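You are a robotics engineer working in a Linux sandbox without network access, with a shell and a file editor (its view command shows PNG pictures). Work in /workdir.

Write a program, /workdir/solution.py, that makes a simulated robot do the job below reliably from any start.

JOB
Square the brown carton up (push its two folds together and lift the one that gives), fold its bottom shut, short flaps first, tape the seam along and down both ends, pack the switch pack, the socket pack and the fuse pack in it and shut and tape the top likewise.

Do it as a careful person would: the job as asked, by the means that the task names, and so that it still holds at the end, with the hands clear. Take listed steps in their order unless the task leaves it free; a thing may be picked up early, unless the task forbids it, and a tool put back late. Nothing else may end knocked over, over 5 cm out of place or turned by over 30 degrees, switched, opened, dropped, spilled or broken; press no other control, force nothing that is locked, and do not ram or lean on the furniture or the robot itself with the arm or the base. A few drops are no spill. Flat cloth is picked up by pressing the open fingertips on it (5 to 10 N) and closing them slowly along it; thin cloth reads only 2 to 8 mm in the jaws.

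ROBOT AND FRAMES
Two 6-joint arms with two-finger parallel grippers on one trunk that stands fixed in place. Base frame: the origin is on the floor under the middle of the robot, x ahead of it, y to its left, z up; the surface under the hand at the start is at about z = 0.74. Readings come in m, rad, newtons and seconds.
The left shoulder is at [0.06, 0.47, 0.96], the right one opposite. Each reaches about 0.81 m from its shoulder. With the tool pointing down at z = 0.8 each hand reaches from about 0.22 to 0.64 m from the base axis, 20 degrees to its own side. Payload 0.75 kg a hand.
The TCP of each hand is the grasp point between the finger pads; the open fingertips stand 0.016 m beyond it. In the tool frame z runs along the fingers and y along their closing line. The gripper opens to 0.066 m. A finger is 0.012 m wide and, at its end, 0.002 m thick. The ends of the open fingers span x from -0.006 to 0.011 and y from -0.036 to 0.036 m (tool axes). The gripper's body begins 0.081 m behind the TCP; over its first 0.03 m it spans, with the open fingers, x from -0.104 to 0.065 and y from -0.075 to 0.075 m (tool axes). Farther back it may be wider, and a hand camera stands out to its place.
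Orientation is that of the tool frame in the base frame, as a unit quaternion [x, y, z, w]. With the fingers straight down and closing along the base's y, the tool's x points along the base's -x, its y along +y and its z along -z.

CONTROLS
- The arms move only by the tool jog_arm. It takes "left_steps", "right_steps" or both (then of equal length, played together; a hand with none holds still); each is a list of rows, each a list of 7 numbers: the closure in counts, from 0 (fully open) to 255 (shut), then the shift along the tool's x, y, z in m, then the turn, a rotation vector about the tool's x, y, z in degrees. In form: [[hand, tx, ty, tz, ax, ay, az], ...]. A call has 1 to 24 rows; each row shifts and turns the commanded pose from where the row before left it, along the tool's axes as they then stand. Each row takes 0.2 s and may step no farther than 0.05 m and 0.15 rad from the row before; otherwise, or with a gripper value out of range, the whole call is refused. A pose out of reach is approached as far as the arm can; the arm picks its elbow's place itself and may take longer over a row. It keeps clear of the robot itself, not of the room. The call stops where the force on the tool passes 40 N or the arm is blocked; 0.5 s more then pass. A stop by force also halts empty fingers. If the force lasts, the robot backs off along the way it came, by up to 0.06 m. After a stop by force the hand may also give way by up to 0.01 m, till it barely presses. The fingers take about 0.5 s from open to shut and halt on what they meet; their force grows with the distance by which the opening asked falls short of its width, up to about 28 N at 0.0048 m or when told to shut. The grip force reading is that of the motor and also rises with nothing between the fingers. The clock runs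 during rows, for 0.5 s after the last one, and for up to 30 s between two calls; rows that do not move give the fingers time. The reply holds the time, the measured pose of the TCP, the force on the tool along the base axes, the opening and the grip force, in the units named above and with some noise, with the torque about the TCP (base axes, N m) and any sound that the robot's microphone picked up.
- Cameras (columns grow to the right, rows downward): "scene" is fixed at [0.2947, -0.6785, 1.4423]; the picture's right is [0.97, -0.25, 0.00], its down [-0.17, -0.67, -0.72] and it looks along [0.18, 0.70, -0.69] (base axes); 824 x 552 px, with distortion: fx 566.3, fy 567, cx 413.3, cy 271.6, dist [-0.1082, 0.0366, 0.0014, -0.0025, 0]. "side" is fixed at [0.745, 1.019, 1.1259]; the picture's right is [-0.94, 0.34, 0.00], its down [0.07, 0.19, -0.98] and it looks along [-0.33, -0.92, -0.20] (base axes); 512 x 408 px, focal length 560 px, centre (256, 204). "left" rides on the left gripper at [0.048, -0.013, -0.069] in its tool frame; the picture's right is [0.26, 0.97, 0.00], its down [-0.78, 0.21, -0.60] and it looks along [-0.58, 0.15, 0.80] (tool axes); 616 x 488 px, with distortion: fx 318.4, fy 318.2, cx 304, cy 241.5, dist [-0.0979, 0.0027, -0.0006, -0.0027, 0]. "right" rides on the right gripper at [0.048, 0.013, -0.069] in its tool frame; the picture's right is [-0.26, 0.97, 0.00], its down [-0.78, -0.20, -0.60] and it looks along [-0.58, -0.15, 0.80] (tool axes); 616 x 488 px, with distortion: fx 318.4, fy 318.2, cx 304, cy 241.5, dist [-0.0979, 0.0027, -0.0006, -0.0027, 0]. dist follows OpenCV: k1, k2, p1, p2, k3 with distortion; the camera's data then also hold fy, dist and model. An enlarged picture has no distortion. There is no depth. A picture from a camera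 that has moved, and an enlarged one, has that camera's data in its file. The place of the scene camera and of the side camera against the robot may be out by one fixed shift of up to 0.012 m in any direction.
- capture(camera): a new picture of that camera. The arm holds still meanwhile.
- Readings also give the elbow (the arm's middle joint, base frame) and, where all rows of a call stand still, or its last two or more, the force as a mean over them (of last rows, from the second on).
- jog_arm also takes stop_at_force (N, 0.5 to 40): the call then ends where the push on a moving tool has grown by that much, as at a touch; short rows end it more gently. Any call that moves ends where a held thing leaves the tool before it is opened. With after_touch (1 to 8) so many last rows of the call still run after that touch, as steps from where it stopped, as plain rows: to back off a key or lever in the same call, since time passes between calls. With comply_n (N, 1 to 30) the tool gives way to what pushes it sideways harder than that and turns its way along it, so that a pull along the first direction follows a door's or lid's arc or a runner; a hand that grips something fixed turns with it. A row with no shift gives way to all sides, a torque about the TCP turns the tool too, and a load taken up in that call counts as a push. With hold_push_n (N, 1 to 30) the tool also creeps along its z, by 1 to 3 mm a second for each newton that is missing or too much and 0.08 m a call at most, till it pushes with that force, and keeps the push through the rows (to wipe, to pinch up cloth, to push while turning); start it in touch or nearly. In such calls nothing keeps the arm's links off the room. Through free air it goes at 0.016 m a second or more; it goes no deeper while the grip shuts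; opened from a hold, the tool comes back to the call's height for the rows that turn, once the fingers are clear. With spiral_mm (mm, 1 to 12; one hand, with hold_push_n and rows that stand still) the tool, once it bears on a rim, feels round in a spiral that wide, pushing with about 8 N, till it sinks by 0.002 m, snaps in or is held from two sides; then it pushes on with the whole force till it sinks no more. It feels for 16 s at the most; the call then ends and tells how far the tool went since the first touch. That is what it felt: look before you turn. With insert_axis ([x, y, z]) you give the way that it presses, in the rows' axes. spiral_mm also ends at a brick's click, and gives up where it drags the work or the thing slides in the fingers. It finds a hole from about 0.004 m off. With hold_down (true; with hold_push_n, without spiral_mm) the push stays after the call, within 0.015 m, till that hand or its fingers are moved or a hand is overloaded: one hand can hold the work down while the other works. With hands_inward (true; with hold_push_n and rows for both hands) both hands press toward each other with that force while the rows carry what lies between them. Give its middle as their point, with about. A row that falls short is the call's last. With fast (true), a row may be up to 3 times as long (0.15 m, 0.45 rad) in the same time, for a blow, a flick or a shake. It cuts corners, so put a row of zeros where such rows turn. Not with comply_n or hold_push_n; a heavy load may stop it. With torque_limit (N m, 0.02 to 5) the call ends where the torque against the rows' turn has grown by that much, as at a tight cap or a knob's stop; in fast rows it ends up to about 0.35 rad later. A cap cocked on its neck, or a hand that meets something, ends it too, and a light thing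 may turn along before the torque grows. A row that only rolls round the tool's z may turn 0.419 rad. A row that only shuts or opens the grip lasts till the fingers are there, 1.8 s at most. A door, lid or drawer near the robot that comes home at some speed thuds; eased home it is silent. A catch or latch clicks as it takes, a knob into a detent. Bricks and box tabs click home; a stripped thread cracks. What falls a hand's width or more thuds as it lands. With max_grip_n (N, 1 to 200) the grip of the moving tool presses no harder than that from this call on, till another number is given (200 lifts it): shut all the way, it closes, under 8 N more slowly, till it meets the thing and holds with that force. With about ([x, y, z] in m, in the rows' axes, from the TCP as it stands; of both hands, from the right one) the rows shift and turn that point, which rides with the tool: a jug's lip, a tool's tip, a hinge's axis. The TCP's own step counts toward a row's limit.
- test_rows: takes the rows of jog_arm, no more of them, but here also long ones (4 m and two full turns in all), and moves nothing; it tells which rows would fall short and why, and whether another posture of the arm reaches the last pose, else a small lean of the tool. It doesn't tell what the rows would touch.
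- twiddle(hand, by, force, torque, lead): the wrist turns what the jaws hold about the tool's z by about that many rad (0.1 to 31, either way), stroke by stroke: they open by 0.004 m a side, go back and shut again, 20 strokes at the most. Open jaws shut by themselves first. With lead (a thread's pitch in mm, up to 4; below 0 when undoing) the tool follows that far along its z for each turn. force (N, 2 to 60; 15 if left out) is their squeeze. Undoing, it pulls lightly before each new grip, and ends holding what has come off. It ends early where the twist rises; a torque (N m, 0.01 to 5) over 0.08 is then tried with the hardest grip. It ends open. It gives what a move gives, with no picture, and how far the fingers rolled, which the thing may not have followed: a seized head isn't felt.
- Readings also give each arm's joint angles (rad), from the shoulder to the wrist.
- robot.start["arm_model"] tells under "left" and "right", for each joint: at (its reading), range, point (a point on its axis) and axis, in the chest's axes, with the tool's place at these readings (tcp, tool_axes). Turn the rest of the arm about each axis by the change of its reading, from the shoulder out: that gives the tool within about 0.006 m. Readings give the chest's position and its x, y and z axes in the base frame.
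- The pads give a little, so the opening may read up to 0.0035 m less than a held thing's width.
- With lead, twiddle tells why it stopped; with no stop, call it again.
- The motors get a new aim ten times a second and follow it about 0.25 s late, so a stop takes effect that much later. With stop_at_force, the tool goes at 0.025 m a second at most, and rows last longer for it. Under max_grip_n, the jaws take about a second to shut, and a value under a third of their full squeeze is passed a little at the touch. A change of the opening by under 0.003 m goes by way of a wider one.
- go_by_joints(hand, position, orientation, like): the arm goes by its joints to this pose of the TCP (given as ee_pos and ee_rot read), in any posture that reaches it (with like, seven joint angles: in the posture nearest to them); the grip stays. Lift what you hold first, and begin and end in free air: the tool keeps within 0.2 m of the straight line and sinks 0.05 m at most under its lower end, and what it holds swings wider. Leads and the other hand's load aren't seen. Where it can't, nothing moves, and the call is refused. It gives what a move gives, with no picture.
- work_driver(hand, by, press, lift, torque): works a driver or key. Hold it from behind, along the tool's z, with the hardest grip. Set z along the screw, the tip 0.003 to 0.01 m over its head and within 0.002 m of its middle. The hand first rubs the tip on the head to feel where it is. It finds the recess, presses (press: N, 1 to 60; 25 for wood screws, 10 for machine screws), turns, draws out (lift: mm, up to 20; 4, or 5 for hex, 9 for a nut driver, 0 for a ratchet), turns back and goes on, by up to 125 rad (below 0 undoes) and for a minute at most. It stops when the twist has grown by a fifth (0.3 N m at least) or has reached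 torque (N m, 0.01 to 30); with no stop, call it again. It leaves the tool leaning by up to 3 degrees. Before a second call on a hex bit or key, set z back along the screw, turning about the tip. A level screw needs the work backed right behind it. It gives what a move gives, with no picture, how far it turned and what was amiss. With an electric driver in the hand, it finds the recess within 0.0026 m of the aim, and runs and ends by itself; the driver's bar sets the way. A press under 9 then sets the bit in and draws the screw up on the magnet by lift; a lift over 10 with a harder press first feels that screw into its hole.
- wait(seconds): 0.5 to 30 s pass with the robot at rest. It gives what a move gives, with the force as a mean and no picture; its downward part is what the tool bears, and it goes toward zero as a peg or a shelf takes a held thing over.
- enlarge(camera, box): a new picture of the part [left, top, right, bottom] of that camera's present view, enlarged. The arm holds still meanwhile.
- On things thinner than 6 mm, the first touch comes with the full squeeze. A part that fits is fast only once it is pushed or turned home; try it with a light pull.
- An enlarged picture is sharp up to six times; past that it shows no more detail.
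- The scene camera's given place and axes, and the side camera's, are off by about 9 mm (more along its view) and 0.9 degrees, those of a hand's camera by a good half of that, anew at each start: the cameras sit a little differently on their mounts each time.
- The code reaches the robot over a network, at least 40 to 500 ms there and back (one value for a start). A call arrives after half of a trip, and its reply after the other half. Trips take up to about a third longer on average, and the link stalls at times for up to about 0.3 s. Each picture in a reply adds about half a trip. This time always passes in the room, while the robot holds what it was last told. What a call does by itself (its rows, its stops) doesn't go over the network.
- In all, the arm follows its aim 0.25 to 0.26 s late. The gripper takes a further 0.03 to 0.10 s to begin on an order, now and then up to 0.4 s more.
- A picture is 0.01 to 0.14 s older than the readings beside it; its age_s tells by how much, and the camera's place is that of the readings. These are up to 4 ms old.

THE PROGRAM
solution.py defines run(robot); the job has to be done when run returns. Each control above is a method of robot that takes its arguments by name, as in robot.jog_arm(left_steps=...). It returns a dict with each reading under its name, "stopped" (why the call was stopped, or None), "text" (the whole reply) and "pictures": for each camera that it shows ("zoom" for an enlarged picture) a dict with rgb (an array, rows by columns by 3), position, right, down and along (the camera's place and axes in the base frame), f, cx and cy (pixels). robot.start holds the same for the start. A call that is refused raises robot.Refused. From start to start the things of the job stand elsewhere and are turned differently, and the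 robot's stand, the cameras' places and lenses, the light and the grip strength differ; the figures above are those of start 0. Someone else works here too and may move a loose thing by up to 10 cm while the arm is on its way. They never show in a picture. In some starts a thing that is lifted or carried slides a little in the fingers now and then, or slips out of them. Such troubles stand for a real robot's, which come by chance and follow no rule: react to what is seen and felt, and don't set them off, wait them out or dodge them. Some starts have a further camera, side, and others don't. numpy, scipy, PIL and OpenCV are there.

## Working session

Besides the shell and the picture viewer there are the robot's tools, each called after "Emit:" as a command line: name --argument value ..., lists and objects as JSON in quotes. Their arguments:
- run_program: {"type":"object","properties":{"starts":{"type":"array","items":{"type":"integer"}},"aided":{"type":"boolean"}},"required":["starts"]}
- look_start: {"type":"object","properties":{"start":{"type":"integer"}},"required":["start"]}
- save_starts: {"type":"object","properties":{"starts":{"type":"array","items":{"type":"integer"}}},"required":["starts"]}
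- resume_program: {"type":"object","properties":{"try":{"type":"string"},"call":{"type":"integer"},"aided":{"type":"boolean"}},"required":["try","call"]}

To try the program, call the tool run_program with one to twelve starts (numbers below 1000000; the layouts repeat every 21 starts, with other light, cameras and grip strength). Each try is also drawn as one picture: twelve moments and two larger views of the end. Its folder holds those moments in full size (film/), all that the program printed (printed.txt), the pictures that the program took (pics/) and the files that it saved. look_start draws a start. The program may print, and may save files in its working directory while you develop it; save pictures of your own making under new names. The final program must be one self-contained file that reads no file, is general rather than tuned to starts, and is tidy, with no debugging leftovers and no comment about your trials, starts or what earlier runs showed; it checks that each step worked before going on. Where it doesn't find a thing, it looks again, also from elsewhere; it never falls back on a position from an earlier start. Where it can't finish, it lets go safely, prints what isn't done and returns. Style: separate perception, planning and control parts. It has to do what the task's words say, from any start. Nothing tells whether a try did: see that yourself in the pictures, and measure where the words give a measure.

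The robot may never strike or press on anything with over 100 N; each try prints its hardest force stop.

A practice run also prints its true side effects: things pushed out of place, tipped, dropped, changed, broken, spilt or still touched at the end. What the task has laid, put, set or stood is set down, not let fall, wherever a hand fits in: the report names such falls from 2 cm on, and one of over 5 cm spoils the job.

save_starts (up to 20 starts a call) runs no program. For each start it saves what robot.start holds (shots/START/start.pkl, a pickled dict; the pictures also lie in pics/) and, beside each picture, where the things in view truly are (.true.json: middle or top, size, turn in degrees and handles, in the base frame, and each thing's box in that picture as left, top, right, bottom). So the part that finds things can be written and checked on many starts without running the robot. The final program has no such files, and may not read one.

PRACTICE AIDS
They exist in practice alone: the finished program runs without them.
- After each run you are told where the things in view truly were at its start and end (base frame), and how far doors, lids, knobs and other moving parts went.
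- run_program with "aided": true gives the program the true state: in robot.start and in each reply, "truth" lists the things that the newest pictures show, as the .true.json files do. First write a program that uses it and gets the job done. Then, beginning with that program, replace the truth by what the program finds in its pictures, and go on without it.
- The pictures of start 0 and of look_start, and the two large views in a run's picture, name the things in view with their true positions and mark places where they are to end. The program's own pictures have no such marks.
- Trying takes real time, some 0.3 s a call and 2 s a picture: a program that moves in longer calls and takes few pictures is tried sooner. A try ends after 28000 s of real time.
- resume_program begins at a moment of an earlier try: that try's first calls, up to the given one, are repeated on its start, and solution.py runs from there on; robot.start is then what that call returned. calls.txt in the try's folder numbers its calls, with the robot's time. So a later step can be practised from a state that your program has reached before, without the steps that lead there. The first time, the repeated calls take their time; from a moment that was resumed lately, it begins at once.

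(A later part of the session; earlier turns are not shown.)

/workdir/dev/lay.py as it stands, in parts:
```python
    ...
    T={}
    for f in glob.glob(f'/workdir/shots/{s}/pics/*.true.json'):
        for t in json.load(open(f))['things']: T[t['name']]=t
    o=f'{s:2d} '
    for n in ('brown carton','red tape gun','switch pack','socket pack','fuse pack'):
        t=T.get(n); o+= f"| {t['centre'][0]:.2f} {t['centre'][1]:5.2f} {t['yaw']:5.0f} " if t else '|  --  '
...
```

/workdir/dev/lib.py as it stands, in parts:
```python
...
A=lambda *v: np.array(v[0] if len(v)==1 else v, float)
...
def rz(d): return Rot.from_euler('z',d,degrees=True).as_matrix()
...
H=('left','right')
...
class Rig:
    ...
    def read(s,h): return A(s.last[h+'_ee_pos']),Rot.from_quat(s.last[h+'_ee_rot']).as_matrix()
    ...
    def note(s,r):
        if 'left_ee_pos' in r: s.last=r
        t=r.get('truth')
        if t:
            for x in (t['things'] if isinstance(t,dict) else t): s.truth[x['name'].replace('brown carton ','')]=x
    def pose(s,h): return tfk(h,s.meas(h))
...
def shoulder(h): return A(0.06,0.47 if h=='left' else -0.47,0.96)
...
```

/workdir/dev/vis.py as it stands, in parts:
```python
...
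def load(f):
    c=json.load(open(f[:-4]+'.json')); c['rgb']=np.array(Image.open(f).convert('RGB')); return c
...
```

```bash
cd /workdir; for f in e31 e33 e35 e36 e11; do echo "#### $f"; cat dev/$f.py; done; tail -3 runs/053_start19/calls.txt | cut -c1-200; cat dev/mont.py dev/vis.py
```

```text
#### e31
def gunframe(g):
    t=g.truth['red tape gun']; c=A(t['centre']); d=unit(c-A(t['handles'][0])); p,R=g.pose('right')
    gy=-R[:,1]; gz=unit(np.cross(d,gy)); G=np.column_stack([d,np.cross(gz,d),gz])@rz(-11.5)
    ro=c+G@A(.141,-.05,0)
    print('  gun t_eff %.0f'%np.degrees(math.atan2(R[:,2]@G[:,0],-R[:,2]@G[:,2])),'tool-y in G',np.round(G.T@R[:,1],2),'roller in G',np.round(G.T@(ro-p),3),'w',g.last['right_grip_width'],g.force('right'))
    return ro,G
def run(robot):
    g=Rig(robot); g.cap('scene'); status(g)
    g.go('left',A(.28,.12,1.08),free=True)
    g.go('right',A(.3,-.3,1.1)); g.jmove('right',A(.42,-.38,1.0),DOWN); g.cap('right')
    G=g.truth['red tape gun']; T=ry(-46)@DOWN@rz(180)
    Rg=rz(G['yaw']); hp=A(G['handles'][0]); gp=hp+Rg@A(0.045,0,-0.005); R=Rg@T
    sy,f=choose('right',{1:[(gp+.14*Z,R),(gp,R)]},g.q['right'])
    g.jmove('right',gp+0.14*Z,R,flip=f,g=0,free=True); print(np.round(np.degrees(g.q['right'])))
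    g.go('right',gp+0.04*Z,R,free=True); g.go('right',gp,R,step=.008); g.show('right'); gunframe(g)
    g.zoom_at('scene',gp,.2)
    g.go('right',g=255,max_grip_n=200); gunframe(g)
    g.go('right',gp+0.2*Z,R,step=.015,hold=2); g.show('right','lift'); gunframe(g)
    g.zoom_at('scene',gp+.2*Z,.2)
    C,B=boxpose(g); u=B[:,0]; az=np.degrees(math.atan2(u[1],u[0]))
    def gpose(P,pit):
        Gm=rz(az)@ry(pit)@rx(90); return P-Gm@A(.19,-.033,0),Gm@T
    top=C+.054*Z
    K=[gpose(top+a*u+z*Z,pit) for a,z,pit in ((.18,.04,85),(.13,-.045,85),(.12,.012,70),(0,.012,55),(-.1135,.012,45),(-.126,-.04,35),(-.13,-.04,65))]
    sy,f=choose('right',{1:K},g.q['right'])
    g.jmove('right',*K[0],f); print(np.round(np.degrees(g.q['right']))); g.show('right'); g.cap('side'); ro,G=gunframe(g)
    g.zoom_at('side',ro+.08*Z,.22); g.zoom_at('side',ro,.07); g.cap('right')
#### e33
def heard(g):
    t=g.last['text']; return t[t.index('heard'):].split('\n')[0] if 'heard' in t else ''
def run(robot):
    LOAD['right']=(.55,A(0,0,.2)+TG.T@A(.075,0,0))
    g=Rig(robot); g.cap('side'); g.cap('scene'); status(g)
    C,B=boxpose(g); u=B[:,0]; w=np.cross(Z,u); az=np.degrees(math.atan2(u[1],u[0])); top=C+.053*Z
    def gpose(a,z,pit):
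        Gm=rz(az)@ry(pit)@rx(90); return top+a*u+z*Z-Gm@ROLLER,Gm@TG
    def st(tag):
        ro,G,tx=gunframe(g); c,b=boxpose(g); d=ro-c-.053*Z
        print(g.n,tag,'ro',np.round(1000*A(d@u,d@w,d[2])),tx,'C',np.round(1000*A((c-C)@u,(c-C)@w)),'%.0f'%g.truth['back bottom flap']['now'],np.round(g.force('left')),np.round(g.force('right')),heard(g))
    def gun(*ks,**kw): g.path({'right':[gpose(*k) for k in ks]},**kw); st(ks[-1])
    def lp(sy,a,z):
        R=frame(lean((u,48)),sy*w); return tipat(top+a*u+z*Z,R),R,0
    sy,f=choose('left',{sy:[lp(sy,-.075,.08),lp(sy,-.075,-.02)] for sy in(1,-1)},g.q['left'])
    approach(g,'left',lp(sy,-.075,.08),f); g.go('left',*lp(sy,-.075,-.02),step=.012); st('hold')
    gun((.16,.03,85),free=True); gun((.14,-.045,85),free=True)
    gun((.10,-.045,85),step=.004); gun((.10,-.03,85),step=.004); gun((.10,-.015,85),step=.004); gun((.10,-.002,85),step=.004)
    gun((.105,.005,83),(.10,.003,80),step=.004); gun((.05,.0,80),step=.008); g.zoom_at('scene',top+.11*u,.1)
    gun((.02,.0,80),step=.008)
    g.go('left',*lp(sy,-.09,.02),step=.01); st('left up'); g.go('left',*lp(sy,-.2,.1)); g.go('left',A(.3,.25,1.08)); st('left away')
    gun((-.04,.0,65),step=.008); gun((-.095,.0,48),step=.008); g.zoom_at('scene',top,.16)
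#### e35
def heard(g):
    t=g.last['text']; return t[t.index('heard'):].split('\n')[0] if 'heard' in t else ''
def run(robot):
    LOAD['right']=(.55,A(0,0,.2)+TG.T@A(.075,0,0))
    g=Rig(robot); g.cap('side'); g.cap('scene'); status(g)
    C,B=boxpose(g); u=B[:,0]; w=np.cross(Z,u); az=np.degrees(math.atan2(u[1],u[0])); top=C+.053*Z
    off=np.zeros(3)
    def gpose(a,z,pit):
        Gm=rz(az)@ry(pit)@rx(90); return top+a*u+z*Z+off-Gm@ROLLER,Gm@TG
    def st(tag):
        ro,G,tx=gunframe(g); c,b=boxpose(g); d=ro-c-.053*Z
        print(g.n,tag,'ro',np.round(1000*A(d@u,d@w,d[2])),tx,'C',np.round(1000*A((c-C)@u,(c-C)@w)),'%.0f'%g.truth['back bottom flap']['now'],np.round(g.force('left')),np.round(g.force('right')),heard(g))
    def gun(*ks,**kw): g.path({'right':[gpose(*k) for k in ks]},**kw); st(ks[-1])
    def lp(sy,a,z):
        R=frame(lean((u,48)),sy*w); return tipat(top+a*u+z*Z,R),R,0
    sy,f=choose('left',{sy:[lp(sy,-.075,.08),lp(sy,-.075,-.02)] for sy in(1,-1)},g.q['left'])
    approach(g,'left',lp(sy,-.075,.08),f); g.go('left',*lp(sy,-.075,-.02),step=.012); st('hold')
    gun((.16,.03,85),free=True); gun((.14,-.05,85),free=True)
    ro,G,tx=gunframe(g); off-=w*((ro-top)@w); print(np.round(G.T@np.column_stack([u,w,Z]),2))
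    def wait(t): g.note(robot.wait(seconds=t)); st('wait')
    gun((.098,-.05,85),step=.004); wait(1); wait(1); wait(1); gun((.098,-.03,85),step=.003); gun((.098,-.008,85),step=.003)
    off-=w*.005
    gun((.098,-.003,85),(.092,-.004,80),(.085,-.004,75),step=.002); gun((.07,-.004,70),step=.003); gun((.055,-.004,70),step=.003);  g.zoom_at('scene',top+.1*u,.08)
    wait(1); wait(1); wait(1); gun((.03,-.004,70),step=.003); g.zoom_at('scene',top+.1*u,.08)
#### e36
def heard(g):
    t=g.last['text']; return t[t.index('heard'):].split('\n')[0] if 'heard' in t else ''
def run(robot):
    LOAD['right']=(.55,A(0,0,.2)+TG.T@A(.075,0,0))
    g=Rig(robot); g.cap('side'); g.cap('scene'); status(g)
    C,B=boxpose(g); u=B[:,0]; w=np.cross(Z,u); az=np.degrees(math.atan2(u[1],u[0])); top=C+.053*Z
    off=-.011*w
    def gpose(a,z,pit):
        Gm=rz(az)@ry(pit)@rx(90); return top+a*u+z*Z+off-Gm@ROLLER,Gm@TG
    def st(tag):
        ro,G,tx=gunframe(g); c,b=boxpose(g); d=ro-c-.053*Z
        print(g.n,tag,'ro',np.round(1000*A(d@u,d@w,d[2])),tx,'C',np.round(1000*A((c-C)@u,(c-C)@w)),'%.0f'%g.truth['back bottom flap']['now'],np.round(g.force('left')),np.round(g.force('right')),heard(g))
    def gun(*ks,**kw): g.path({'right':[gpose(*k) for k in ks]},**kw); st(ks[-1])
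    def lp(sy,a,z):
        R=frame(lean((u,48)),sy*w); return tipat(top+a*u+z*Z,R),R,0
    sy=np.sign(g.pose('left')[1][:,1]@w)
    g.go('left',*lp(sy,-.09,.03),step=.01,free=True); st('left up'); g.go('left',*lp(sy,-.2,.1)); g.go('left',A(.36,.2,1.05)); st('left away')
    g.go('right',g.aim['right'][0]+.012*Z,free=True)
    gun((.03,-.004,70),step=.003); gun((0,-.004,65),step=.004); gun((-.03,-.004,60),step=.004); gun((-.06,-.004,52),step=.004); gun((-.09,-.004,45),step=.004);  gun((-.105,-.004,42),step=.004)
    def l2(z):
        P=top+.02*u+.055*w+z*Z; R=within('left',P,frame(lean((u,35),(-w,25)),u)); 
        if R[:,0]@w>0: R=R@rz(180)
        return tipat(P,R),R,255
    sy,f=choose('left',{1:[l2(.07),l2(-.025)]},g.q['left'])
    approach(g,'left',l2(.06),f); g.go('left',*l2(-.025),step=.012); st('hold'); g.zoom_at('scene',top-.05*u,.22)
    gun((-.115,-.002,40),(-.12,-.01,38),(-.105,-.02,36),step=.002); gun((-.098,-.03,35),step=.003); gun((-.098,-.045,35),step=.003); gun((-.098,-.06,35),step=.003); g.zoom_at('side',top-.12*u,.12)
    gun((-.11,-.06,62),step=.003,turn=.05); g.zoom_at('side',top-.12*u,.12)
    gun((-.17,-.05,62),step=.006); gun((-.19,.06,50)); g.go('left',*l2(.08)); g.zoom_at('side',top-.05*u,.18); g.zoom_at('scene',top,.18)
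#### e11
def run(robot):
    g=Rig(robot); g.cap('scene'); g.cap('side'); print(g.carton())
    C,B=boxpose(g); u=B[:,0]; print(C,B)
    def st(tag=''):
        c,b=boxpose(g); print(g.n,tag,'C',c,'az %.0f'%np.degrees(math.atan2(b[1,0],b[0,0])),'h',np.round(b[:,1],2),g.angles(),g.force('left'),g.force('right'))
    g.go('left',[.22,.2,1.12],DOWN,free=True)
    P=part(g,'front bottom flap')[0]; n=B[:,2]*A(1,1,0); R=frame(-Z,-n)
    g.go('right',g.aim['right'][0]+.1*Z)
    g.jmove('right',P+.11*Z,R); g.go('right',P+.11*Z,R,60,free=True); g.show('right'); print(joints(g.last,'right'))
    g.go('right',P-.002*Z,R,step=.015); st('down')
    g.go('right',g=255,max_grip_n=15); st('grip'); g.show('right')
    g.go('right',P+.025*Z,R,step=.01); st('lift'); g.zoom_at('side',C+.05*Z,.28)
    C1=A(.39,-.07,C[2]); ang=10-np.degrees(math.atan2(u[1],u[0]))
    g.path({'right':[(C+(C1-C)*k+rz(ang*k)@(P-C)+.025*Z,rz(ang*k)@R) for k in (.25,.5,.75,1)]},turn=.08); st('turned')
    g.go('right',g.aim['right'][0]-.027*Z,step=.006); st('set'); g.zoom_at('side',C+.05*Z,.28)
    g.go('right',g=60); g.go('right',g.aim['right'][0]+.12*Z); st('free'); print(joints(g.last,'right'))
    g.zoom_at('scene',C+.05*Z,.28)
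196 397.6 s enlarge
197 398.1 s capture
198 398.6 s enlarge
import sys,glob
from PIL import Image, ImageDraw
# mont.py run pattern cols width [start:end]
run=sorted(glob.glob(f'/workdir/runs/{sys.argv[1]}*'))[-1] if sys.argv[1]!='last' else sorted(glob.glob('/workdir/runs/*'),key=lambda s:int(s.split('/')[-1].split('_')[0]))[-1]
fs=sorted(sum([glob.glob(f'{run}/pics/*{p}*.png') for p in sys.argv[2].split(',')],[]))
cols=int(sys.argv[3]); w=int(sys.argv[4])
if len(sys.argv)>5:
    if ':' in sys.argv[5]: fs=fs[slice(*[int(x) if x else None for x in sys.argv[5].split(':')])]
    else: fs=[fs[int(i)] for i in sys.argv[5].split(',')]
ims=[Image.open(f) for f in fs]
ims=[i.resize((w,int(i.height*w/i.width)),Image.LANCZOS) for i in ims]
h=max(i.height for i in ims)
out=Image.new('RGB',(w*cols,h*((len(ims)+cols-1)//cols)))
for k,(i,f) in enumerate(zip(ims,fs)):
    ImageDraw.Draw(i).text((3,3),f.split('/')[-1][:-4],fill=(255,255,0)); out.paste(i,((k%cols)*w,(k//cols)*h))
out.save('/workdir/v/a.png'); print(run,len(fs),out.size)
import numpy as np, json, cv2
from PIL import Image
def load(f):
    c=json.load(open(f[:-4]+'.json')); c['rgb']=np.array(Image.open(f).convert('RGB')); return c
def project(c,P):
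    P=np.asarray(P,float); d=P-np.array(c['position']); z=d@np.array(c['along']); x=d@np.array(c['right'])/z; y=d@np.array(c['down'])/z
    k1,k2,p1,p2,k3=c.get('dist',[0]*5); r=x*x+y*y; s=1+k1*r+k2*r*r+k3*r**3
    xd=x*s+2*p1*x*y+p2*(r+2*x*x); yd=y*s+p1*(r+2*y*y)+2*p2*x*y
    return np.stack([c['cx']+c['f']*xd,c['cy']+c.get('fy',c['f'])*yd],-1)
def ortho(c,x0,x1,y0,y1,z,res):
    X,Y=np.meshgrid(np.arange(x0,x1,res),np.arange(y1,y0,-res))
    uv=project(c,np.stack([X,Y,np.full_like(X,z)],-1)).astype(np.float32)
    return cv2.remap(c['rgb'],uv[...,0],uv[...,1],cv2.INTER_CUBIC)
```

```bash
cd /workdir; ls runs/053_start19 runs/053_start19/pics | head -40; cat runs/053_start19/printed.txt | tail -22; cat dev/calba.py dev/calba2.py dev/calmod.py dev/e19.py; ls shots | head -30
```

```text
runs/053_start19:
calls.txt
film
film.png
pics
printed.txt
solution.py

runs/053_start19/pics:
206_side.json
206_side.png
207_scene.json
207_scene.png
223_scene.json
223_scene.png
224_zoom.json
224_zoom.png
230_side.json
230_side.png
231_zoom.json
231_zoom.png
235_side.json
235_side.png
236_zoom.json
236_zoom.png
240_side.json
240_side.png
241_zoom.json
241_zoom.png
242_scene.json
242_scene.png
243_zoom.json
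243_zoom.png
2  C [ 0.399 -0.098  0.866] az-41 h [-0. -0.] bbf=90 fbf=90 ftf=1 lbf=90 ltf=1 rbf=90 rtf=-1 rw=92 [ 0. -0. 16.] [-2. -8. -2.]
  settle left [ -2.   4. -23.] [ 1. -1. -2.]
4 left up ro [37.  2. 13.] t48 ty-0 C [0. 0.] 90 [ 1. -1. -4.] [-1. -7. -2.] 
6 left away ro [37.  2. 13.] t47 ty-0 C [0. 0.] 90 [ 4. -5.  1.] [-1. -5. -2.] 
  settle right [-3.  1. -5.] [ 0.  1. -1.]
9 (0.03, -0.004, 70) ro [33.  4. 13.] t47 ty1 C [0. 0.] 90 [ 2. -4.  0.] [ 0. -1.  4.] heard: rip
10 (0, -0.004, 65) ro [ 5.  3. 12.] t47 ty1 C [0. 0.] 90 [ 3. -4.  0.] [-1. -8. -1.] heard: rip
11 (-0.03, -0.004, 60) ro [-23.   4.  12.] t48 ty0 C [0. 0.] 90 [ 1. -4.  0.] [ 0. -8. -1.] heard: rip, rip
12 (-0.06, -0.004, 52) ro [-54.   2.  12.] t47 ty1 C [0. 0.] 90 [ 2. -3.  0.] [  0. -10.  -2.] heard: rip
13 (-0.09, -0.004, 45) ro [-83.  -2.  12.] t47 ty0 C [0. 0.] 90 [ 2. -2.  0.] [  0. -11.  -2.] heard: rip, rip
14 (-0.105, -0.004, 42) ro [-101.   -1.   11.] t47 ty1 C [0. 0.] 90 [ 2. -3. -0.] [  1. -12.  -2.] heard: rip
  choose left [(0.4, 1, False), (np.float64(0.36), 1, True)]
16 hold ro [-105.    1.   11.] t47 ty1 C [ 3. -1.] 90 [-0.  2. 17.] [ 1. -7. -1.] 
20 (-0.105, -0.02, 36) ro [-129.   -2.  -22.] t47 ty3 C [ 5. -2.] 90 [-0.  1. 14.] [-3. 10. -2.] 
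21 (-0.098, -0.03, 35) ro [-127.   -1.  -37.] t48 ty4 C [ 4. -3.] 90 [-1.  1. 14.] [-4.  4.  1.] heard: rip
22 (-0.098, -0.045, 35) ro [-128.   -3.  -51.] t47 ty4 C [ 5. -3.] 90 [-1.  1. 13.] [-4.  4. -0.] heard: rip
23 (-0.098, -0.06, 35) ro [-128.   -1.  -66.] t48 ty4 C [ 5. -3.] 90 [-1.  0. 13.] [-4.  5.  0.] 
27 (-0.11, -0.06, 62) ro [-143.   -4.  -57.] t46 ty4 C [ 5. -3.] 90 [-2.  0. 14.] [-2. 13. -1.] 
30 (-0.17, -0.05, 62) ro [-183.   -2.  -48.] t47 ty4 C [ 5. -3.] 90 [-2.  0. 13.] [ -0. -13.  -7.] 
31 (-0.19, 0.06, 50) ro [-205.   -2.   60.] t47 ty4 C [ 5. -3.] 90 [-1.  1. 13.] [ 1. -2. -4.] heard: snap
import sys,glob,pickle,cv2,json,time
exec(open('/workdir/dev/lib.py').read())
from scipy.optimize import least_squares
from scipy import ndimage as ndi, sparse
sys.path.insert(0,'/workdir/dev'); from vis import load
run=sys.argv[1]
data,arm=pickle.load(open(f'/workdir/runs/{run}/cal.pkl','rb'))
fs=[f for f in sorted(glob.glob(f'/workdir/runs/{run}/pics/*.png')) if '000_' not in f]
C=[load(f) for f in fs]; FM={}
for h in H:
    ims=np.array([c['rgb'].max(2) for c,f in zip(C,fs) if h in f]); m=ndi.binary_opening(np.percentile(ims,75,axis=0)<85,iterations=2); FM[h]=ndi.binary_dilation(m,iterations=8)
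sift=cv2.SIFT_create(1500,contrastThreshold=.015); F=[]
for c,d in zip(C,data):
    k,de=sift.detectAndCompute(cv2.cvtColor(c['rgb'],cv2.COLOR_RGB2GRAY),(~FM[d[0]]).astype('u1'))
    uv=np.array([p.pt for p in k]); K=np.array([[c['f'],0,c['cx']],[0,c['fy'],c['cy']],[0,0,1]])
    x=cv2.undistortPointsIter(uv[:,None],K,A(c['dist']),None,None,(3,30,1e-8))[:,0]
    de=np.sqrt(de/de.sum(1,keepdims=True)); F.append((np.c_[x,np.ones(len(x))],de,uv))
M=[]
for i in range(len(C)):
    for j in range(i):
        S=F[i][1]@F[j][1].T; b=S.argmax(1); s=np.sort(S,1)[:,-2:]; d=np.sqrt(np.maximum(2-2*s,1e-9))
        ok=(d[:,1]<.75*d[:,0])&(S.argmax(0)[b]==np.arange(len(b)))
        a=np.where(ok)[0]; b=b[ok]
        if len(a)<15: continue
        E,inl=cv2.findEssentialMat(F[i][0][a,:2],F[j][0][b,:2],np.eye(3),cv2.RANSAC,.999,1.2/318)
        if inl is None or inl.sum()<15: continue
        inl=inl[:,0]>0; M.append((i,j,F[i][0][a[inl]],F[j][0][b[inl]]))
print(len(M),'pairs',sum(len(m[2]) for m in M),'matches', np.median([len(f[0]) for f in F]))
pickle.dump((M,[(d[0],joints(d[1],d[0]),np.column_stack([c['right'],c['down'],c['along']]),A(c['position']),d[4]) for c,d in zip(C,data)]),open(f'/workdir/runs/{run}/match.pkl','wb'))
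import sys,pickle
src=open('/workdir/dev/calmod.py').read(); exec(src[:src.index('for run in')])
run=sys.argv[1]; M,V=pickle.load(open(f'/workdir/runs/{run}/match.pkl','rb'))
rng=np.random.default_rng(0); I=[];J=[];Xa=[];Xb=[]
for i,j,a,b in M:
    k=rng.permutation(len(a))[:25]; I+=[i]*len(k); J+=[j]*len(k); Xa.append(a[k]); Xb.append(b[k])
I=np.array(I);J=np.array(J);Xa=np.vstack(Xa);Xb=np.vstack(Xb)
taus=[chain(v[0],v[1])[2] for v in V]; nom=[fk(v[0],v[1])[:2] for v in V]
def epi(Rs,ps):
    a=np.einsum('nij,nj->ni',Rs[I],Xa); b=np.einsum('nij,nj->ni',Rs[J],Xb); t=ps[J]-ps[I]
    ta=np.cross(t,a); tb=np.cross(t,b)
    la=np.einsum('nji,nj->ni',Rs[J],ta)[:,:2]; lb=np.einsum('nji,nj->ni',Rs[I],tb)[:,:2]
    return 318*(ta*b).sum(1)/np.sqrt((la**2).sum(1)+(lb**2).sum(1))
def cams(x,use):
    Rs=[];ps=[]; x=x.reshape(2,-1)
    for (h,q,R0,p0,sg),tau,(pn,Rn) in zip(V,taus,nom):
        y=x[H.index(h)]; X=np.zeros((6,6)); X[use]=y[6:].reshape(-1,6)
        p1,R1=fk(h,q+X[0]+X[1]*tau+X[2]*np.tanh(tau/.02)+X[3]*sg+X[4]*np.sin(q)+X[5]*np.cos(q))[:2]
        Rs.append(R1@expm(y[:3])@Rn.T@R0); ps.append(p1+R1@(Rn.T@(p0-pn)+y[3:6]))
    return np.array(Rs),np.array(ps)
x0=np.zeros(24)
for name,use in (('offs',[0]),('offs+flex',[0,1]),('offs+gsign',[0,2]),('offs+dir',[0,3]),('offs+harm',[0,4,5]),('all',[0,1,2,3])):
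    pr=np.tile(np.r_[[.02]*3,[.008]*3,[.05]*6*len(use)],2)
    x=np.zeros((2,6+6*len(use))); x[:,:12]=x0.reshape(2,12); x=x.ravel()
    for sc in ((10,2) if name=='offs' else (1.5,)):
        s=least_squares(lambda x:np.r_[epi(*cams(x,use)),x/pr],x,loss='cauchy',f_scale=sc,x_scale=pr,max_nfev=15); x=s.x
    if name=='offs': x0=x
    print(name,'median px %.2f'%np.median(np.abs(epi(*cams(x,use)))))
    if name in('offs','all'):
        for y in x.reshape(2,-1): print('   mount',np.round(np.degrees(y[:3]),1),np.round(y[3:6]*1000,1)); print(np.round(np.degrees(y[6:].reshape(-1,6)),2))
import sys,pickle
exec(open('/workdir/dev/lib.py').read())
from scipy.optimize import least_squares
def chain(h,q):
    sg=-1 if h=='left' else 1; s=shoulder(h); ax=[];pt=[]
    R=_r('z',sg*q[0]); ax+=[sg*Z,R[:,1]]; pt+=[s,s]
    e=s+R@_r('y',q[1]+OFF)@A(0,0,L1); ax.append(R[:,1]); pt.append(e)
    R=R@_r('y',q[1]+q[2]); w=e+R@A(0,0,L2); ax.append(sg*R[:,2]); pt.append(w)
    R=R@_r('z',sg*q[3]); ax.append(R[:,1]); pt.append(w)
    R=R@_r('y',q[4]); ax.append(sg*R[:,2]); pt.append(w); R=R@_r('z',sg*q[5])
    ms=[(1,.8,s+.68*(e-s)),(2,.32,e+.35*(w-e)),(3,.41,e+.85*(w-e)),(4,.12,w+.04*R[:,2]),(5,.6,w+.1*R[:,2]-.01*R[:,0])]
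    tau=A([sum(np.cross(c-pt[j],-9.81*m*Z)@ax[j] for k,m,c in ms if k>=j) for j in range(6)])
    return ax,pt,tau
for run in sys.argv[1:]:
  D=pickle.load(open(f'/workdir/runs/{run}/fit.pkl','rb'))
  for h in H:
    d=[x for x in D if x[0]==h and x[9]>.6 and x[8]>80]; taus=[chain(h,x[1])[2] for x in d]
    for name,use in (('offs',[0]),('offs+flex',[0,1]),('offs+gsign',[0,2]),('offs+dir',[0,3]),('offs+flex+gsign',[0,1,2]),('all',[0,1,2,3])):
        def res(x,raw=False):
            X=np.zeros((4,6)); X[use]=x[6:].reshape(-1,6); o=[]
            for (hh,q,pe,Re,p0,R0,p,R,n,good,cov,sg),tau in zip(d,taus):
                dq=X[0]+X[1]*tau+X[2]*np.tanh(tau/.05)+X[3]*sg
                p1,R1=fk(h,q+dq)[:2]; pn,Rn=fk(h,q)[:2]
                Rc=R1@expm(x[:3])@Rn.T@R0; pc=p1+R1@(Rn.T@(p0-pn)+x[3:6])
                e=np.r_[rotvec(R@Rc.T),p-pc]
                o.append(e if raw else np.linalg.solve(np.linalg.cholesky(cov+np.diag([.002**2]*3+[.0007**2]*3)),e))
            return np.array(o) if raw else np.concatenate(o+[x[:3]/.1,x[3:6]/.02,x[6:]/.05])
        s=least_squares(res,np.zeros(6+6*len(use)),loss='soft_l1'); e=res(s.x,True)
        print(run,h,len(d),name,'rms deg %.2f mm %.1f'%(np.degrees(np.median(np.linalg.norm(e[:,:3],axis=1))),1000*np.median(np.linalg.norm(e[:,3:],axis=1))),'cost %.0f'%s.cost)
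        if name in('offs','all'): print('   mount',np.round(np.degrees(s.x[:3]),1),np.round(s.x[3:6]*1000,1)); print(np.round(np.degrees(s.x[6:].reshape(-1,6)),2))
def run(robot):
    g=Rig(robot); rng=np.random.default_rng(1); data=[]
    for h in H:
        sg=1 if h=='left' else -1; o='right' if h=='left' else 'left'
        g.go(o,[.15,-.35*sg,1.15],DOWN,free=True); g.go(h,[.3,.2*sg,1.1],DOWN,free=True)
        c=robot.start['pictures'][h]; p0,R0=A(robot.start[h+'_ee_pos']),Rot.from_quat(robot.start[h+'_ee_rot']).as_matrix()
        Rc=R0.T@np.column_stack([c['right'],c['down'],c['along']]); pc=R0.T@(A(c['position'])-p0)
        n=0
        while n<26:
            cam=A(rng.uniform(.22,.5),sg*rng.uniform(-.05,.35),rng.uniform(.98,1.15)); tgt=A(.47,0,.74)+rng.normal(0,.04,3)*A(1,1,0)
            a=unit(tgt-cam); M=frame(a,rng.normal(size=3)); R=M@Rc.T; p=cam-R@pc
            if p[2]<.93 or R[2,2]>0.1: continue
            q0=joints(g.last,h); qa=near(h,p,R,q0)
            if qa is None or not qa[1] or abs(qa[0][4])<.3 or qa[0][1]>1.0: continue
            q=qa[0]; line=[fk(h,q0+(q-q0)*k/10) for k in range(11)]
            if min(min(l[0][2],l[3][2]) for l in line)<.92 or max(l[0][0] for l in line)>.6 or np.abs(q-q0).max()>2.2: continue
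            g.jmove(h,p,R,flip=q[4]<0,hold=2)
            r=robot.capture(camera=h); g.note(r); pic=r['pictures'][h]
            data.append((h,{k:v for k,v in g.last.items() if k.startswith(h)},{k:v for k,v in pic.items() if k!='rgb'},r['truth'],g.sgn[h].copy())); n+=1
    pickle.dump((data,robot.start['arm_model']),open('cal.pkl','wb')); print(r['truth'] if len(str(r['truth']))<900 else str(r['truth'])[:900])
0
1
10
11
12
13
14
15
16
17
18
19
2
3
4
5
6
7
8
9
```

View /workdir/start0/pics/000_scene.png

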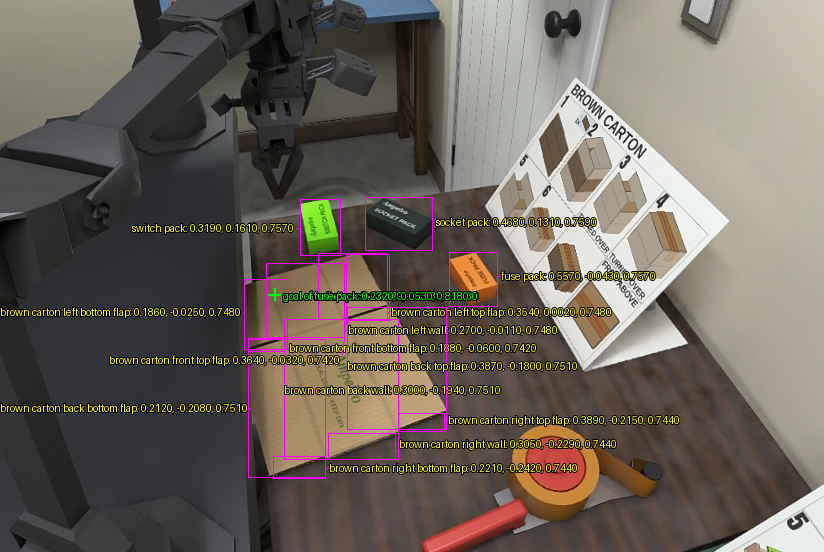

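```bash
cd /workdir; cat dev/lay.py; ls shots/0 shots/0/pics; cat > dev/lay2.py <<'E'
import json,glob,numpy as np,cv2
exec(open('/workdir/dev/lib.py').read())
tiles=[]
for s in range(20):
    T={}
    for f in glob.glob(f'/workdir/shots/{s}/pics/*.true.json'):
        t=json.load(open(f))
        for x in (t['things'] if isinstance(t,dict) else t): T[x['name']]=x
    o=f"{s:2d} "
    im=np.full((330,250,3),255,'u1')
    px=lambda p:(int((p[0]-.05)*320),int((.42-p[1])*320))
    def rect(c,yaw,a,b,col):
        R=rz(yaw)[:2,:2]; cv2.polylines(im,[np.array([px(A(c[:2])+R@A(i*a/2,j*b/2)) for i,j in((1,1),(1,-1),(-1,-1),(-1,1))])],True,col,1)
    c=T['brown carton']; u=rz(c['yaw'])@A(1,0,0); cc=A(c['centre'])+.075*u; rect(cc,c['yaw'],.37,.25,(60,100,150))
    o+=f"C({cc[0]:.2f},{cc[1]:.2f},{c['yaw']:.0f}) "
    for n,col,sz in(('switch pack',(0,200,0),(.115,.056)),('socket pack',(60,60,60),(.115,.056)),('fuse pack',(0,130,255),(.085,.05)),('red tape gun',(0,0,255),(.307,.125))):
        if n not in T: o+=n+' ? '; continue
        p=A(T[n]['centre']); y=T[n].get('yaw',0); rect(p,y,*sz,col)
        d=[np.linalg.norm((p-shoulder(h))[:2]) for h in H]; h=H[int(np.argmin(d))]; b=np.degrees(np.arctan2(*(p-shoulder(h))[[1,0]]))
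        o+=f"{n[:3]}({p[0]:.2f},{p[1]:.2f}) {h[0]}{min(d):.2f} a{abs((y-b+90)%180-90):.0f} | "
    for h in H: cv2.circle(im,px(shoulder(h)),int(.58*320),(200,200,200),1)
    rect((.38,-.10),-42,.227,.157,(255,0,0))
    cv2.putText(im,str(s),(3,15),0,.5,(0,0,0)); cv2.line(im,px((.17,.5)),px((.17,-.7)),(150,150,150)); tiles.append(im); print(o)
cv2.imwrite('/workdir/v/a.png',np.vstack([np.hstack(tiles[i:i+7]+[tiles[0]*0]*(7-len(tiles[i:i+7]))) for i in(0,7,14)]))
E
python3 dev/lay2.py
```

```text
import json,glob
for s in range(20):
    T={}
    for f in glob.glob(f'/workdir/shots/{s}/pics/*.true.json'):
        for t in json.load(open(f))['things']: T[t['name']]=t
    o=f'{s:2d} '
    for n in ('brown carton','red tape gun','switch pack','socket pack','fuse pack'):
        t=T.get(n); o+= f"| {t['centre'][0]:.2f} {t['centre'][1]:5.2f} {t['yaw']:5.0f} " if t else '|  --  '
    c=json.load(open(f'/workdir/shots/{s}/pics/000_scene.json'))
    print(o,'cam',[round(x,2) for x in c['position']])
shots/0:
pics
start.pkl

shots/0/pics:
000_left.json
000_left.png
000_left.true.json
000_right.json
000_right.png
000_right.true.json
000_scene.json
000_scene.png
000_scene.true.json
000_side.json
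000_side.png
000_side.true.json
 0 C(0.29,-0.12,-81) swi(0.32,0.16) l0.40 a39 | soc(0.47,0.13) l0.53 a10 | fus(0.56,-0.04) r0.66 a56 | red tape gun ? 
 1 C(0.34,-0.19,-64) swi(0.35,0.12) l0.46 a79 | soc(0.49,0.09) l0.57 a65 | fus(0.59,0.02) l0.70 a68 | red(0.46,-0.46) r0.40 a7 | 
 2 C(0.48,-0.23,-66) swi(0.46,0.16) l0.50 a65 | soc(0.64,0.16) l0.66 a3 | fus(0.53,0.04) l0.64 a50 | red tape gun ? 
 3 C(0.45,-0.09,-81) swi(0.39,0.20) l0.43 a16 | soc(0.61,0.17) l0.63 a3 | fus(0.63,-0.07) r0.70 a73 | red(0.43,-0.38) r0.38 a16 | 
 4 C(0.43,-0.11,-73) swi(0.31,0.19) l0.38 a2 | soc(0.48,0.18) l0.52 a57 | fus(0.60,0.17) l0.62 a58 | red tape gun ? 
 5 C(0.38,-0.10,-90) swi(0.32,0.21) l0.37 a37 | soc(0.47,0.21) l0.48 a21 | fus(0.60,0.09) l0.67 a64 | red tape gun ? 
 6 C(0.46,-0.04,-111) swi(0.36,0.25) l0.37 a1 | soc(0.51,0.23) l0.51 a25 | fus(0.68,0.21) l0.68 a16 | red tape gun ? 
 7 C(0.39,-0.14,-77) swi(0.32,0.23) l0.36 a37 | soc(0.50,0.20) l0.52 a45 | fus(0.67,0.23) l0.65 a86 | red tape gun ? 
 8 C(0.39,-0.12,-90) swi(0.33,0.15) l0.41 a82 | soc(0.50,0.17) l0.53 a26 | fus(0.58,0.07) l0.65 a1 | red tape gun ? 
 9 C(0.42,-0.23,-84) swi(0.35,0.06) l0.51 a63 | soc(0.50,0.07) l0.59 a11 | fus(0.61,-0.13) r0.65 a65 | red tape gun ? 
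10 C(0.40,-0.23,-107) swi(0.31,0.08) l0.47 a36 | soc(0.42,0.08) l0.53 a57 | fus(0.54,0.10) l0.61 a63 | red tape gun ? 
11 C(0.41,-0.10,-110) swi(0.41,0.17) l0.46 a59 | soc(0.68,0.20) l0.67 a29 | fus(0.66,0.09) l0.71 a35 | red(0.54,-0.36) r0.49 a21 | 
12 C(0.34,-0.04,-90) swi(0.26,0.23) l0.31 a8 | soc(0.49,0.26) l0.48 a56 | fus(0.58,0.07) l0.66 a12 | red(0.51,-0.35) r0.47 a10 | 
13 C(0.34,-0.17,-74) swi(0.38,0.13) l0.47 a38 | soc(0.52,0.13) l0.58 a87 | fus(0.59,-0.11) r0.64 a88 | red tape gun ? 
14 C(0.43,-0.17,-86) swi(0.36,0.11) l0.47 a10 | soc(0.51,0.14) l0.56 a10 | fus(0.65,0.11) l0.70 a49 | red tape gun ? 
15 C(0.38,-0.23,-87) swi(0.34,0.05) l0.51 a80 | soc(0.60,0.04) l0.69 a60 | fus(0.46,0.09) l0.55 a59 | red(0.50,-0.47) r0.44 a12 | 
16 C(0.31,-0.21,-85) swi(0.24,0.07) l0.44 a14 | soc(0.39,0.08) l0.52 a32 | fus(0.60,-0.17) r0.62 a63 | red(0.44,-0.47) r0.38 a15 | 
17 C(0.37,-0.08,-79) swi(0.31,0.21) l0.36 a19 | soc(0.50,0.27) l0.48 a10 | fus(0.56,0.08) l0.63 a64 | red(0.42,-0.32) r0.39 a20 | 
18 C(0.42,-0.09,-75) swi(0.40,0.19) l0.44 a59 | soc(0.66,0.20) l0.66 a53 | fus(0.54,0.17) l0.57 a48 | red tape gun ? 
19 C(0.37,-0.16,-87) swi(0.45,0.16) l0.50 a43 | soc(0.61,0.13) l0.65 a30 | fus(0.63,-0.10) r0.68 a39 | red tape gun ? 
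```

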